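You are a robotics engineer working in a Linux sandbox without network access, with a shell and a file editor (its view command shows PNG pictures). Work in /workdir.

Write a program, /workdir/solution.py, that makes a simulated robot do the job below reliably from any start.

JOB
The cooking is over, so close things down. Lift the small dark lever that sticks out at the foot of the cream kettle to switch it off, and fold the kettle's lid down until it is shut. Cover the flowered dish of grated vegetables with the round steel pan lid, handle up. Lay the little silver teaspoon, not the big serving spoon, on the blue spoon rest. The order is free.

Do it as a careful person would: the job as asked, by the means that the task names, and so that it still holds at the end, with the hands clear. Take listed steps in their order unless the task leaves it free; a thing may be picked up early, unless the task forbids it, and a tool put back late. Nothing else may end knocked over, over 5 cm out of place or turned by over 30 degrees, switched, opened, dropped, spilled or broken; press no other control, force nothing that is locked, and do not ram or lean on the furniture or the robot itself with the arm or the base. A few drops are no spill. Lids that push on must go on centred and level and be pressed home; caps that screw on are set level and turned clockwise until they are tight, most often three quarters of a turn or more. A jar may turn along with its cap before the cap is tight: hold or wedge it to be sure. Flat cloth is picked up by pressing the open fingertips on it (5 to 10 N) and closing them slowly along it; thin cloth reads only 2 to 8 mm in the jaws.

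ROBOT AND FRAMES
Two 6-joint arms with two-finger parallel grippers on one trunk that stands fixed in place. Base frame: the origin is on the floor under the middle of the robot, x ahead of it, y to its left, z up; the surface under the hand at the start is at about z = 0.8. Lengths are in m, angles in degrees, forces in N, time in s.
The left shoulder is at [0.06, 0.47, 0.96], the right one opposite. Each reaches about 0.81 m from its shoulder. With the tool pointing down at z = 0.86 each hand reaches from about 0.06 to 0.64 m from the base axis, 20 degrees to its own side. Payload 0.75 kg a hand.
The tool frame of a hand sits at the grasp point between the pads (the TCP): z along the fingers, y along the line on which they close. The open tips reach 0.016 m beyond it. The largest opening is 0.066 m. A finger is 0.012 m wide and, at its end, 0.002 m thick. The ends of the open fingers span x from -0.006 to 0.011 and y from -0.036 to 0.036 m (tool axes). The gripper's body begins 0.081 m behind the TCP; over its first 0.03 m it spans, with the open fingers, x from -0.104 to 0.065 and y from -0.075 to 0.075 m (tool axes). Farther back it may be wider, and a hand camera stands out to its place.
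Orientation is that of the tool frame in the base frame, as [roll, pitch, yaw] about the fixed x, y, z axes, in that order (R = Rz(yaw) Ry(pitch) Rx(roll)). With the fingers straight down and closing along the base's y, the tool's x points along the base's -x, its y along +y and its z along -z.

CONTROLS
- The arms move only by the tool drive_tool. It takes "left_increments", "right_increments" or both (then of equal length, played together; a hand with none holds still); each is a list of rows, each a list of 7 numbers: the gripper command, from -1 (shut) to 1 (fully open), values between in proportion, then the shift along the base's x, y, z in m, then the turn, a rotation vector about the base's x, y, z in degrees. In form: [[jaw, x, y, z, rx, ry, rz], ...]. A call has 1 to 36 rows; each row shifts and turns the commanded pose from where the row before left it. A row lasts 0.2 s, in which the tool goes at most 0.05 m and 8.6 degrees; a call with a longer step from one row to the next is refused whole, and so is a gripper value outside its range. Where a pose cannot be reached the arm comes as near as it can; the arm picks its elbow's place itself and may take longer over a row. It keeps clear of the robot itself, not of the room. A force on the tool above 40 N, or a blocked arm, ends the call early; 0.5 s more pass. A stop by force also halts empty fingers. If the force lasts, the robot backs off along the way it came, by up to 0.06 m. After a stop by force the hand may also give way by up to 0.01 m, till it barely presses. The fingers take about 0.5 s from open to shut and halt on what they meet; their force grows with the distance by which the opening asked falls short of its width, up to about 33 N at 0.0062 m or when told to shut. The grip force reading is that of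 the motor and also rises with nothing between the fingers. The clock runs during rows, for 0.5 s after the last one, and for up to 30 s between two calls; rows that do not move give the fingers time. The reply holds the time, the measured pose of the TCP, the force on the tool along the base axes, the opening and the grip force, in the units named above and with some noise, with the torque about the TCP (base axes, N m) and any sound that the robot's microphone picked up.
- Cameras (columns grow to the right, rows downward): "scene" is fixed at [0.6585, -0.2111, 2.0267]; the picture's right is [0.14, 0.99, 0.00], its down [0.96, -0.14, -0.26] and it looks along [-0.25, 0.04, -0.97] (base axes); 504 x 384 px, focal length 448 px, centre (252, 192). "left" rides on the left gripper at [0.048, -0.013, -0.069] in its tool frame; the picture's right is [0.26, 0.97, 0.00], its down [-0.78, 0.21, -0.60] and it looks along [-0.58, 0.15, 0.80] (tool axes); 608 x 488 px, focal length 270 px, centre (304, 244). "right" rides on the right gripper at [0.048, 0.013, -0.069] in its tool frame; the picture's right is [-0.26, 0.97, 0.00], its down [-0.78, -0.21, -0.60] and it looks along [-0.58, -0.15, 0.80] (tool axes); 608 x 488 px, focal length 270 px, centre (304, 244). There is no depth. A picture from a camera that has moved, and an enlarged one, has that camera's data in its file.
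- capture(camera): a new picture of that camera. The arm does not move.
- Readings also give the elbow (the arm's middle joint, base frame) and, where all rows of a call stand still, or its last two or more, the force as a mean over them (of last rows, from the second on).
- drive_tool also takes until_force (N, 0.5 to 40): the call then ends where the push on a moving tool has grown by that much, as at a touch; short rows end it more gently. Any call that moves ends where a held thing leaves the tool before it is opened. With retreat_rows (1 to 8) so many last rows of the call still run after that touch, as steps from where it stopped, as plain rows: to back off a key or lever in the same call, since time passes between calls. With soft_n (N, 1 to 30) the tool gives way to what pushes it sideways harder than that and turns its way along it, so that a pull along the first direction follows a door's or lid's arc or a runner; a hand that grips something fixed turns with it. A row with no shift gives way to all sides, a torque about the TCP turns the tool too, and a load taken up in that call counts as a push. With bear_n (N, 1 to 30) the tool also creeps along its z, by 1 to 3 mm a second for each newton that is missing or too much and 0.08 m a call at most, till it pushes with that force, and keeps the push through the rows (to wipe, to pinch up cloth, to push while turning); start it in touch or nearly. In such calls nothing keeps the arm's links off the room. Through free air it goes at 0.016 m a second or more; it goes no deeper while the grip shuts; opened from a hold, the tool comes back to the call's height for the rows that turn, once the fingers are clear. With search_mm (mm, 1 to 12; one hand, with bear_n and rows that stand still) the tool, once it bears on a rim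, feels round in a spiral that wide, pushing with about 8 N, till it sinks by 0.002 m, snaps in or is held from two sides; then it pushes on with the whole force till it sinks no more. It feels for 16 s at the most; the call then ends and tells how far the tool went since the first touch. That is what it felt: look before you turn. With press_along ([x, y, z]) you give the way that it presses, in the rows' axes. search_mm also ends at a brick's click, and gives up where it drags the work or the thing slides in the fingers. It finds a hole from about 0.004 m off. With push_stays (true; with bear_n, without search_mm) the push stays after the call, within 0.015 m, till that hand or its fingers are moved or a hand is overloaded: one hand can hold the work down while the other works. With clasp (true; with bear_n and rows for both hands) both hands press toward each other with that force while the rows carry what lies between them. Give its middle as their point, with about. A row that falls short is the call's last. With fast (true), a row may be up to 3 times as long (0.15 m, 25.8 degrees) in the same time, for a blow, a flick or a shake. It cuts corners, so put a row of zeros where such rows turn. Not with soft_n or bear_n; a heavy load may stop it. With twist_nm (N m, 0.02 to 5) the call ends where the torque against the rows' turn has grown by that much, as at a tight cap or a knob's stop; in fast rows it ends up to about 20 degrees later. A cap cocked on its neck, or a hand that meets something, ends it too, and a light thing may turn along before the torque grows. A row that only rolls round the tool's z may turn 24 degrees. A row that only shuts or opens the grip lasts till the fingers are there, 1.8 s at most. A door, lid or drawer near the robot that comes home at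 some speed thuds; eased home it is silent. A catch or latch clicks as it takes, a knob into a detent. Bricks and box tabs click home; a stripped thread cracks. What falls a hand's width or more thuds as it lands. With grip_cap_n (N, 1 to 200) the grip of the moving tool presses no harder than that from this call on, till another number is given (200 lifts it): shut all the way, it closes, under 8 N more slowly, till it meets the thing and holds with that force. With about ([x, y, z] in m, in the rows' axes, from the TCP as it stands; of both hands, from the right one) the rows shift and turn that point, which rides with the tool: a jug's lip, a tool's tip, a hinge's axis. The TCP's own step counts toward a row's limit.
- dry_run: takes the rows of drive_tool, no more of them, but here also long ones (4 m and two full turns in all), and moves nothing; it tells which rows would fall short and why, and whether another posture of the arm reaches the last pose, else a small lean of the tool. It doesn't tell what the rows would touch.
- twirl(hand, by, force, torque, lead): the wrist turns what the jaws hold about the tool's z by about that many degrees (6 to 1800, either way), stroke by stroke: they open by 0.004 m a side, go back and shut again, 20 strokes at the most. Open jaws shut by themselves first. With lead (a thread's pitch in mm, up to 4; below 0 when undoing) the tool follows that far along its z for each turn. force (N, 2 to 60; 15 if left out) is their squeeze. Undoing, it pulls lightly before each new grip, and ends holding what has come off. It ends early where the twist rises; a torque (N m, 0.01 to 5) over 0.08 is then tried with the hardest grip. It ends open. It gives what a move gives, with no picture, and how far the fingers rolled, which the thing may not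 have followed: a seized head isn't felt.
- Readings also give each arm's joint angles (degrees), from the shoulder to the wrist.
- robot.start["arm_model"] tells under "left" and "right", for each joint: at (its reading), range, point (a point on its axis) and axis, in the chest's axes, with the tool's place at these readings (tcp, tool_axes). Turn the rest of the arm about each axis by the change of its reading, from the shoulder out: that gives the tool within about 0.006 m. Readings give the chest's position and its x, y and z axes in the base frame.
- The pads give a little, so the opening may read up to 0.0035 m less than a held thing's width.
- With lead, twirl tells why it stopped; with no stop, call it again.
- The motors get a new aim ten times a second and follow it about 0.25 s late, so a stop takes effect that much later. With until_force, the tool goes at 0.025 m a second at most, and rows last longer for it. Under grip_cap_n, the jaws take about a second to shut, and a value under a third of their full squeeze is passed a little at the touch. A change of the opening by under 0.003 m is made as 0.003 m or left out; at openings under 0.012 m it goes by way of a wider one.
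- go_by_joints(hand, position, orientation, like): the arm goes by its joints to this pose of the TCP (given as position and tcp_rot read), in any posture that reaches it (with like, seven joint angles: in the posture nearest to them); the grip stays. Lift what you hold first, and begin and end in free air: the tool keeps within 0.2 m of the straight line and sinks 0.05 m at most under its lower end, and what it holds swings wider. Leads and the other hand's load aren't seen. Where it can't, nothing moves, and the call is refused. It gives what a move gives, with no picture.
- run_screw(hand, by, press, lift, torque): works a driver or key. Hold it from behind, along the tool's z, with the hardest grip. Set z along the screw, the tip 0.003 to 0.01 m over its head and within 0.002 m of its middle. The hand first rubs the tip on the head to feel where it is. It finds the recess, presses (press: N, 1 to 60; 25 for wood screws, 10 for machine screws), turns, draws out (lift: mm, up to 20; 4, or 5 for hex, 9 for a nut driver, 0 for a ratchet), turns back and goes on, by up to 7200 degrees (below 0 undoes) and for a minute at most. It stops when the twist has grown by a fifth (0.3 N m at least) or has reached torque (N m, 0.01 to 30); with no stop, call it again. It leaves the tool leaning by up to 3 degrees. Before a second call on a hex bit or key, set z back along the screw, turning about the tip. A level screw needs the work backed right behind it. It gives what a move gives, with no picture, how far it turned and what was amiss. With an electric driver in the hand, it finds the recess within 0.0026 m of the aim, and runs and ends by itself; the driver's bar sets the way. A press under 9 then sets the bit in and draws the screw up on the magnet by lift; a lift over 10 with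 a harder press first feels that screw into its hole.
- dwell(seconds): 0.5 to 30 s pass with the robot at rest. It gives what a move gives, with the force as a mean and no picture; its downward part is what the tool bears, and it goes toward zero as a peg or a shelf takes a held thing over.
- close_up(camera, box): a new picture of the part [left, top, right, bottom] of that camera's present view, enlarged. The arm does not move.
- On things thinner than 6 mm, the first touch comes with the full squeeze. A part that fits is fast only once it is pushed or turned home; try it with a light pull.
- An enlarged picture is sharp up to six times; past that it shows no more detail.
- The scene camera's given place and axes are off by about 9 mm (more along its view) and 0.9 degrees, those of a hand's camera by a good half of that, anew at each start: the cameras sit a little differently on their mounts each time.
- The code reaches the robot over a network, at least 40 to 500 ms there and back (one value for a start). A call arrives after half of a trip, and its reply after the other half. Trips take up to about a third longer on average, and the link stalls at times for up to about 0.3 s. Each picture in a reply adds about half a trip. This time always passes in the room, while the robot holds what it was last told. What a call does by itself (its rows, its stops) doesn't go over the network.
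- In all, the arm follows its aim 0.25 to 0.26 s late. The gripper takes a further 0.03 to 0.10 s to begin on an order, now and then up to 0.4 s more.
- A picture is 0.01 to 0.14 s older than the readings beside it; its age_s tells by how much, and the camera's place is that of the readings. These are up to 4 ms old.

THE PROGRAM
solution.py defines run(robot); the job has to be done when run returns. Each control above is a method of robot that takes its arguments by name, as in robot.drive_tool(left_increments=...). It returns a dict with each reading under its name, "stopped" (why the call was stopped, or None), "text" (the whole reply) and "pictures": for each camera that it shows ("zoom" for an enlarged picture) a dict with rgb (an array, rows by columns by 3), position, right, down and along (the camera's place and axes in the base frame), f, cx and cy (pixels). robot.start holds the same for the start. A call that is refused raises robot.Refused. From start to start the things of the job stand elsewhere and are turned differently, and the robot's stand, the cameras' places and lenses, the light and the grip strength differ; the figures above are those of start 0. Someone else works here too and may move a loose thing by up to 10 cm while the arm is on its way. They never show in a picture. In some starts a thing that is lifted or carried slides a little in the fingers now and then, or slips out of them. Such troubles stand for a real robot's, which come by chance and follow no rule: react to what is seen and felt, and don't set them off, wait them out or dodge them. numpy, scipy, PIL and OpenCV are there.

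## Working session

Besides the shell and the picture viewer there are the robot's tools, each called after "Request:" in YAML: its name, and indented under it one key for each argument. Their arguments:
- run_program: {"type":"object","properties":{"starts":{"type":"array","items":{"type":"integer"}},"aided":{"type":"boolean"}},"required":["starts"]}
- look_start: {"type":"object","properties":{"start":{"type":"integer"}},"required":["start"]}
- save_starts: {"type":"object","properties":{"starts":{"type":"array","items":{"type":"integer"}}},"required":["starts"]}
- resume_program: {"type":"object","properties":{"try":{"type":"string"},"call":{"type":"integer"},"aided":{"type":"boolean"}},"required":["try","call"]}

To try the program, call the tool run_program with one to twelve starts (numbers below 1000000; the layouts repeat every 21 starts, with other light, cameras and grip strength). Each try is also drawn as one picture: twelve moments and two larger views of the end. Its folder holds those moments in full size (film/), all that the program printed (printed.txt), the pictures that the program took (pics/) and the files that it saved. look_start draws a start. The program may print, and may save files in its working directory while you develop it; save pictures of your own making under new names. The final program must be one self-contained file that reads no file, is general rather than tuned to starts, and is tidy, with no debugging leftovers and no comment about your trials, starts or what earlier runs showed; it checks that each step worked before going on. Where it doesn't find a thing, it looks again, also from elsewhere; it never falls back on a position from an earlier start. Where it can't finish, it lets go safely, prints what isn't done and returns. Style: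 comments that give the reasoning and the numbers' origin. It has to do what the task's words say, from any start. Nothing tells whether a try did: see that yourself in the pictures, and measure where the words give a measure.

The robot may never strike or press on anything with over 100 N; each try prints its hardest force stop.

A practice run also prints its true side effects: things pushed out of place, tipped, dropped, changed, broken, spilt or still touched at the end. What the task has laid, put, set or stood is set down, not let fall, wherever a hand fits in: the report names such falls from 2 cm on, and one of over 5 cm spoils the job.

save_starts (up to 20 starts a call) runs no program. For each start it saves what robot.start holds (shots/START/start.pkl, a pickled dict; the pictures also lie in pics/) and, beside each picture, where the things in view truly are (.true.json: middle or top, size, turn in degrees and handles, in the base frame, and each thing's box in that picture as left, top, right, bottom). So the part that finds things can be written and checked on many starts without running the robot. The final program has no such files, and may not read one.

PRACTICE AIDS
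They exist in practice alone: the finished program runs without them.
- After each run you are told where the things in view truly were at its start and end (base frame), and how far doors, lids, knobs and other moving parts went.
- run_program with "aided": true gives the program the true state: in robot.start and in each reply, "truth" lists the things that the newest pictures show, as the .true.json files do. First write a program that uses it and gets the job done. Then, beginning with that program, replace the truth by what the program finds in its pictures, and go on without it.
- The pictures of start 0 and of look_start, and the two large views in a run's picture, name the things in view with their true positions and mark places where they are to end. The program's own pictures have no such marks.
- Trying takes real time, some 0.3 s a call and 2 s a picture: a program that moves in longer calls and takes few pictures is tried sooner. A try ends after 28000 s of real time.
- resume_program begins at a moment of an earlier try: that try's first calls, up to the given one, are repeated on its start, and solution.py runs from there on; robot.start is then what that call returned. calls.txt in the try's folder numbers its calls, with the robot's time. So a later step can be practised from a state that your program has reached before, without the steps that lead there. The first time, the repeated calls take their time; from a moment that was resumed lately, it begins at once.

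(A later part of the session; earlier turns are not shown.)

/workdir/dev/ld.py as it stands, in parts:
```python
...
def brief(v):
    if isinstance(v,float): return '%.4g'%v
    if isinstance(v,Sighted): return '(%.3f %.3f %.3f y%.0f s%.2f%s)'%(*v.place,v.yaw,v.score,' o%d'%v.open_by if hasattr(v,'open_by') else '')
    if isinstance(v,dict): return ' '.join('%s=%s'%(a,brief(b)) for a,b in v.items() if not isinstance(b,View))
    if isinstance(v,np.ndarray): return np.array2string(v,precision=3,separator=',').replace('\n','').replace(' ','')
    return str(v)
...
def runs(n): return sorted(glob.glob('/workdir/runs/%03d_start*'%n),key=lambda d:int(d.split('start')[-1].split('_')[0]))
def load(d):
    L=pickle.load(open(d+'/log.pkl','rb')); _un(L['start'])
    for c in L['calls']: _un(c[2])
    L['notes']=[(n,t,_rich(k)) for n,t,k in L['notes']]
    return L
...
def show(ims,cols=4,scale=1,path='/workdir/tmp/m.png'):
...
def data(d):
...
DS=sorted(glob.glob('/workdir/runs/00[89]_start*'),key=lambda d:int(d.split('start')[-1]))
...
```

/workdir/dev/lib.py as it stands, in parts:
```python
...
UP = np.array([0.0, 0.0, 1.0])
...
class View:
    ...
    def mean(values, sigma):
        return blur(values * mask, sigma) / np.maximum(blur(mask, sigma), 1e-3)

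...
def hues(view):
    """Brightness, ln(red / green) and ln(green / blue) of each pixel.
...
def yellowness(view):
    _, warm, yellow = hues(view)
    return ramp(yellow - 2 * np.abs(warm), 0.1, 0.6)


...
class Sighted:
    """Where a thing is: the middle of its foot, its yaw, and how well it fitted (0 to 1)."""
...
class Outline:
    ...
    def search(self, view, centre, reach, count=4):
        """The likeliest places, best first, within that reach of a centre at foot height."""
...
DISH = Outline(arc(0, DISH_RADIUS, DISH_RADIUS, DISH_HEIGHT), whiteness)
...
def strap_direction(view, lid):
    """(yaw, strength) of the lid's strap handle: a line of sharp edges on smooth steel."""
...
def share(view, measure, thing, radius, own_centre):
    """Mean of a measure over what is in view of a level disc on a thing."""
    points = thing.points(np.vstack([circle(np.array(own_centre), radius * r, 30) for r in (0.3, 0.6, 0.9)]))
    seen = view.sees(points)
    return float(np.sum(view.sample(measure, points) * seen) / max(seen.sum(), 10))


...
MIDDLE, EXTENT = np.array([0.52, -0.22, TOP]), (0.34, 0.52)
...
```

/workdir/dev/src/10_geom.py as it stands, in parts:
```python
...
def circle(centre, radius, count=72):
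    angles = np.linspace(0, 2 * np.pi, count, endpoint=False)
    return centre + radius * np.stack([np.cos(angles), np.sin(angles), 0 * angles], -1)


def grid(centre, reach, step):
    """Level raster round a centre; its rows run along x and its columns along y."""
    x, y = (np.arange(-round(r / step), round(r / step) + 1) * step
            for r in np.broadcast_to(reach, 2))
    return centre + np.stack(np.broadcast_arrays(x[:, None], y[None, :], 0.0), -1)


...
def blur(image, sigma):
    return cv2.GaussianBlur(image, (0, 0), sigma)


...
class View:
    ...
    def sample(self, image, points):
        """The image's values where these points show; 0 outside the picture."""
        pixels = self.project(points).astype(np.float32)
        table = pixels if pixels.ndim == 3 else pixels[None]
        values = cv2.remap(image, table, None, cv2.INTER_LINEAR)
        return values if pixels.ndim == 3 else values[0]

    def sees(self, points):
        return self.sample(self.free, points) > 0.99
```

View /workdir/tmp/m.png

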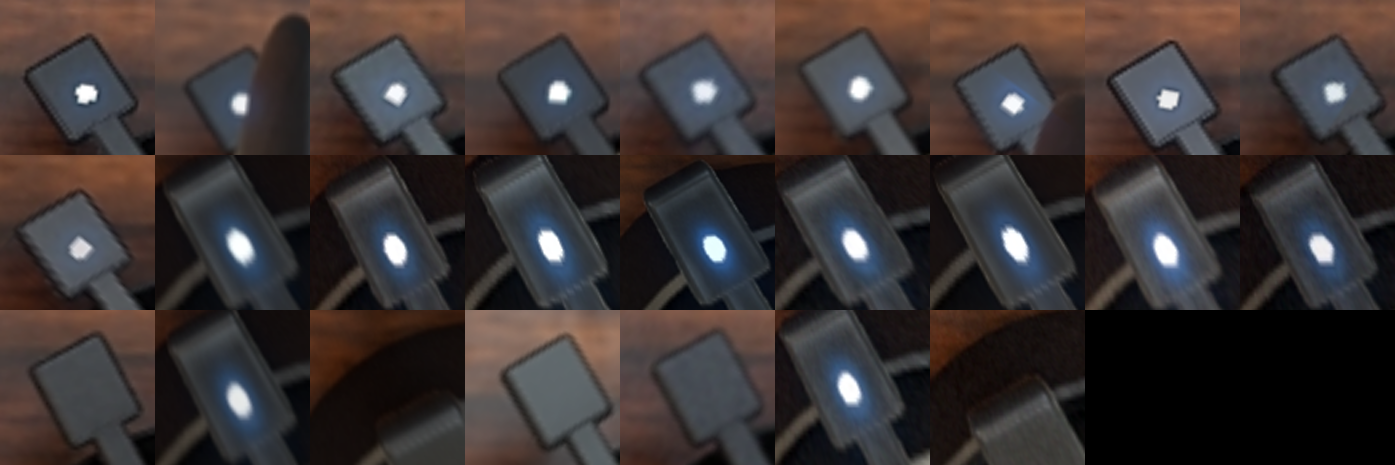

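```bash
cd /workdir && cat > tmp/v.py <<'E'
import sys; sys.path.insert(0,'/workdir/dev')
from ld import *
def lid_by_grooves(view, centre, reach):
    light = blur(np.log(hues(view)[0] + 15), 0.5)
    rings = np.array([circle(np.zeros(3), r, 48) for r in np.arange(0.066, 0.0815, 0.001)])
    def strength(place):
        points = place + rings
        seen = view.sees(points).all(0)
        slopes = np.tanh(np.diff(view.sample(light, points), axis=0) / 0.15) * seen
        return np.sqrt(np.mean((slopes.sum(1) / max(seen.sum(), 16)) ** 2))
    P=grid(centre,reach,.0015); S=np.array([[strength(p) for p in r] for r in P])
    b=P.reshape(-1,3)[S.argmax()]
    P2=grid(b,.0015,.0004).reshape(-1,3); s=[strength(p) for p in P2]
    far=np.linalg.norm(P-b,axis=-1)>.005
    return P2[np.argmax(s)],max(s),S[far].max(),np.median(S)
for d in runs(11)[:2]:
    L=load(d); grip=[x[2]['grip'] for x in L['notes'] if x[1]=='plan' and 'way' in x[2]][-1]
    for n,t,k in L['notes']:
        if 'above' in k:
            c=k['tip']-[0,0,grip[2]-.005]; t0=time.time(); p,*s=lid_by_grooves(k['above'],c,.02); print(t,p,(p-c)*1e3,np.round(s,2),round(time.time()-t0,1))
    S=[x[2] for x in L['notes'] if x[1]=='survey'][-1]; c=S['things']['dish'].place+.05*UP
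    p,*s=lid_by_grooves(S['view'],c,.02); print('end',p,(p-c)*1e3,np.round(s,2))
    v=S['view']; F=DISH.search(v,MIDDLE,EXTENT); print([brief(f) for f in F],[round(share(v,yellowness(v),f,.04,(0,0,.025)),2) for f in F]); print(strap_direction(v,Sighted(p-.005*UP)))
    print('open dish',np.round(lid_by_grooves([x[2] for x in L['notes'] if x[1]=='survey'][0]['view'],c,.02)[1:],2))
res=pickle.load(open('tmp/res.pkl','rb'))
for d in DS:
    D=data(d); c=res[d,'steel pan lid'].place+.005*UP; p,*s=lid_by_grooves(D['survey'],c,.012); print((p-c)*1e3,np.round(s,2),np.round(lid_by_grooves(D['survey'],res[d,'flowered bowl'].place+.05*UP,.02)[1:],2))
E
python3 tmp/v.py
```

```text
lifted [ 0.641  -0.1925  0.8675] [-3.4 -4.5  0. ] [0.32 0.23 0.08] 0.1
over [ 0.4602 -0.1922  0.8688] [-5.6 -2.6  0. ] [0.31 0.23 0.08] 0.1
down [ 0.459  -0.1909  0.8501] [-6.4 -2.6  0. ] [0.32 0.25 0.08] 0.1
end [ 0.4592 -0.1908  0.85  ] [-1.1 -0.4  0. ] [0.3  0.23 0.07]
['(0.460 -0.190 0.800 y0 s0.93)', '(0.447 0.047 0.800 y0 s0.36)', '(0.847 -0.529 0.800 y0 s0.32)', '(0.835 0.149 0.800 y0 s0.14)'] [0.01, 0.0, 0.0, 0.0]
(np.int64(21), np.float64(0.39094032408699164))
open dish [0.12 0.12 0.07]
lifted [ 0.6377 -0.2139  0.8677] [-4.9 -4.1  0. ] [0.54 0.22 0.07] 0.1
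over [ 0.4538 -0.1451  0.8699] [-6.  -1.9  0. ] [0.27 0.22 0.07] 0.1
down [ 0.4523 -0.146   0.85  ] [-6.4 -2.3  0. ] [0.28 0.25 0.08] 0.1
end [ 0.4529 -0.1457  0.85  ] [ 0.  -1.1  0. ] [0.24 0.21 0.07]
['(0.453 -0.145 0.800 y0 s0.88)', '(0.632 -0.722 0.800 y0 s0.34)', '(0.426 0.081 0.800 y0 s0.33)', '(0.853 0.036 0.800 y0 s0.18)'] [0.01, 0.0, 0.0, 0.0]
(np.int64(17), np.float64(0.3988000294518849))
open dish [0.12 0.12 0.08]
[0.4 0.  0. ] [0.27 0.14 0.07] [0.12 0.11 0.07]
[ 0.4 -0.4  0. ] [0.23 0.15 0.08] [0.13 0.12 0.09]
[0. 0. 0.] [0.27 0.15 0.08] [0.12 0.11 0.07]
[0.4 0.  0. ] [0.29 0.17 0.08] [0.13 0.12 0.08]
[0.4 0.  0. ] [0.23 0.16 0.08] [0.13 0.12 0.08]
[0.7 0.  0. ] [0.22 0.15 0.07] [0.12 0.12 0.08]
[0.4 0.  0. ] [0.25 0.16 0.07] [0.12 0.11 0.07]
[ 0.8 -0.4  0. ] [0.23 0.16 0.08] [0.11 0.1  0.07]
[0.  0.4 0. ] [0.27 0.17 0.08] [0.12 0.12 0.08]
[0.4 0.4 0. ] [0.26 0.16 0.08] [0.12 0.11 0.08]
```

```bash
cd /workdir && cat > tmp/v.py <<'E'
import sys; sys.path.insert(0,'/workdir/dev')
from ld import *
res=pickle.load(open('tmp/res.pkl','rb'))
R=np.arange(.06,.095,.0005); ims=[]
def polar(v,c): return v.sample(v.rgb*v.free[...,None],c+np.array([circle(np.zeros(3),r,200) for r in R]))
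for d in DS:
    D=data(d); l=res[d,'steel pan lid']; ims.append(polar(D['survey'],l.place+.005*UP)); print(round(l.size,3),end=' ')
for d,C in zip(runs(11)[:2],([[.641,-.1925,.8675],[.4602,-.1922,.8688],[.459,-.1909,.85],[.4592,-.1908,.85]],[[.6377,-.2139,.8677],[.4538,-.1451,.87],[.4523,-.146,.85],[.4529,-.1457,.85]])):
    L=load(d); V=[k['above'] for n,t,k in L['notes'] if 'above' in k]+[[x[2] for x in L['notes'] if x[1]=='survey'][-1]['view']]
    ims+=[polar(v,np.array(c)) for v,c in zip(V,C)]
for im in ims:
    for r in (.07,.08,.09): im[int(round((r-.06)/.0005)),:8]=(255,0,0)
show(ims,4,1.8)
E
python3 tmp/v.py
```

```text
1.008 0.996 1.008 0.999 1.017 1.015 0.991 1.0 0.993 1.009 
```

View /workdir/tmp/m.png

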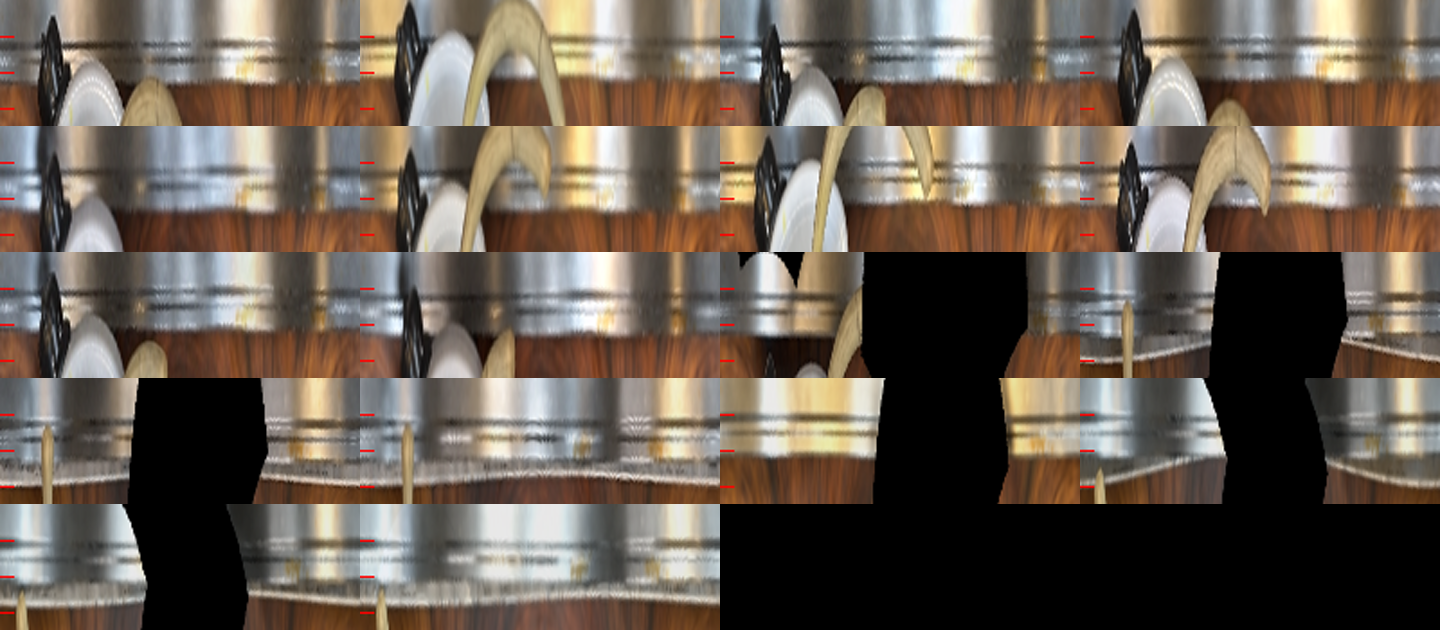

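```bash
cd /workdir && cat > tmp/v.py <<'E'
import sys; sys.path.insert(0,'/workdir/dev')
from ld import *
def lid_by_grooves(view, centre, reach):
    light = np.log(view.rgb.max(-1) + 15)
    rings = np.array([circle(np.zeros(3), r, 60) for r in 0.0735+np.array([-.0042,-.002,0,.002,.0042])])
    def strength(place,size):
        points = place + size*rings
        seen = view.sees(points).all(0)
        a,b,c,d,e=view.sample(light, points)
        return np.sum((np.tanh((np.minimum(a,c)-b)/.1)+np.tanh((np.minimum(c,e)-d)/.1)).clip(-.5,2)*seen)/2/max(seen.sum(),20)
    P=grid(centre,reach,.001); S=np.array([[[strength(p,s) for s in (.985,1,1.015)] for p in r] for r in P])
    k=np.unravel_index(S.argmax(),S.shape)[2]; S=S.max(-1)
    b=P.reshape(-1,3)[S.argmax()]
    far=np.linalg.norm(P-b,axis=-1)>.005
    return b,S.max(),S[far].max(),k
for d in runs(11)[:2]:
    L=load(d); grip=[x[2]['grip'] for x in L['notes'] if x[1]=='plan' and 'way' in x[2]][-1]
    for n,t,k in L['notes']:
        if 'above' in k:
            c=k['tip']-[0,0,grip[2]-.005]; t0=time.time(); p,*s=lid_by_grooves(k['above'],c,.02); print(t,p,(p-c)*1e3,np.round(s,2),round(time.time()-t0,1))
    S=[x[2] for x in L['notes'] if x[1]=='survey'][-1]; c=S['things']['dish'].place+.05*UP
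    p,*s=lid_by_grooves(S['view'],c,.02); print('end',p,(p-c)*1e3,np.round(s,2))
res=pickle.load(open('tmp/res.pkl','rb'))
for d in DS:
    D=data(d); c=res[d,'steel pan lid'].place+.005*UP; p,*s=lid_by_grooves(D['survey'],c,.012); print((p-c)*1e3,np.round(s,2),np.round(lid_by_grooves(D['z steel pan lid'],c,.012)[1:],2),np.round(lid_by_grooves(D['survey'],res[d,'flowered bowl'].place+.05*UP,.02)[1:],2))
E
python3 tmp/v.py
```

```text
lifted [ 0.6404 -0.192   0.8675] [-4. -4.  0.] [0.49 0.16 2.  ] 0.4
over [ 0.4608 -0.1926  0.8688] [-5. -3.  0.] [0.53 0.13 2.  ] 0.4
down [ 0.4594 -0.1913  0.8501] [-6. -3.  0.] [0.61 0.11 2.  ] 0.4
end [ 0.4593 -0.1904  0.85  ] [-1.  0.  0.] [0.57 0.12 2.  ]
lifted [ 0.6376 -0.2138  0.8677] [-5. -4.  0.] [0.88 0.21 1.  ] 0.5
over [ 0.4538 -0.1452  0.8699] [-6. -2.  0.] [0.5 0.1 1. ] 0.5
down [ 0.4517 -0.1457  0.85  ] [-7. -2.  0.] [0.52 0.08 1.  ] 0.5
end [ 0.4529 -0.1456  0.85  ] [ 0. -1.  0.] [0.56 0.06 1.  ]
[0. 0. 0.] [0.56 0.08 2.  ] [0.59 0.07 2.  ] [0.05 0.   1.  ]
[0. 0. 0.] [ 0.27 -0.02  1.  ] [0.31 0.02 1.  ] [ 0.04 -0.02  0.  ]
[0. 0. 0.] [0.4  0.08 2.  ] [0.42 0.1  2.  ] [ 0.06 -0.    1.  ]
[0. 0. 0.] [0.58 0.09 1.  ] [0.59 0.08 1.  ] [ 0.05 -0.01  0.  ]
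[0. 0. 0.] [0.41 0.01 2.  ] [0.46 0.04 2.  ] [0.05 0.01 1.  ]
[1. 0. 0.] [0.32 0.01 2.  ] [0.33 0.05 2.  ] [ 0.03 -0.02  1.  ]
[1. 0. 0.] [0.36 0.04 1.  ] [0.36 0.03 1.  ] [ 0.03 -0.01  1.  ]
[1. 0. 0.] [0.26 0.07 1.  ] [0.24 0.03 1.  ] [0.04 0.01 0.  ]
[0. 0. 0.] [0.41 0.06 1.  ] [0.41 0.06 1.  ] [ 0.04 -0.01  0.  ]
[0. 0. 0.] [0.53 0.07 2.  ] [0.51 0.1  2.  ] [ 0.02 -0.    0.  ]
```

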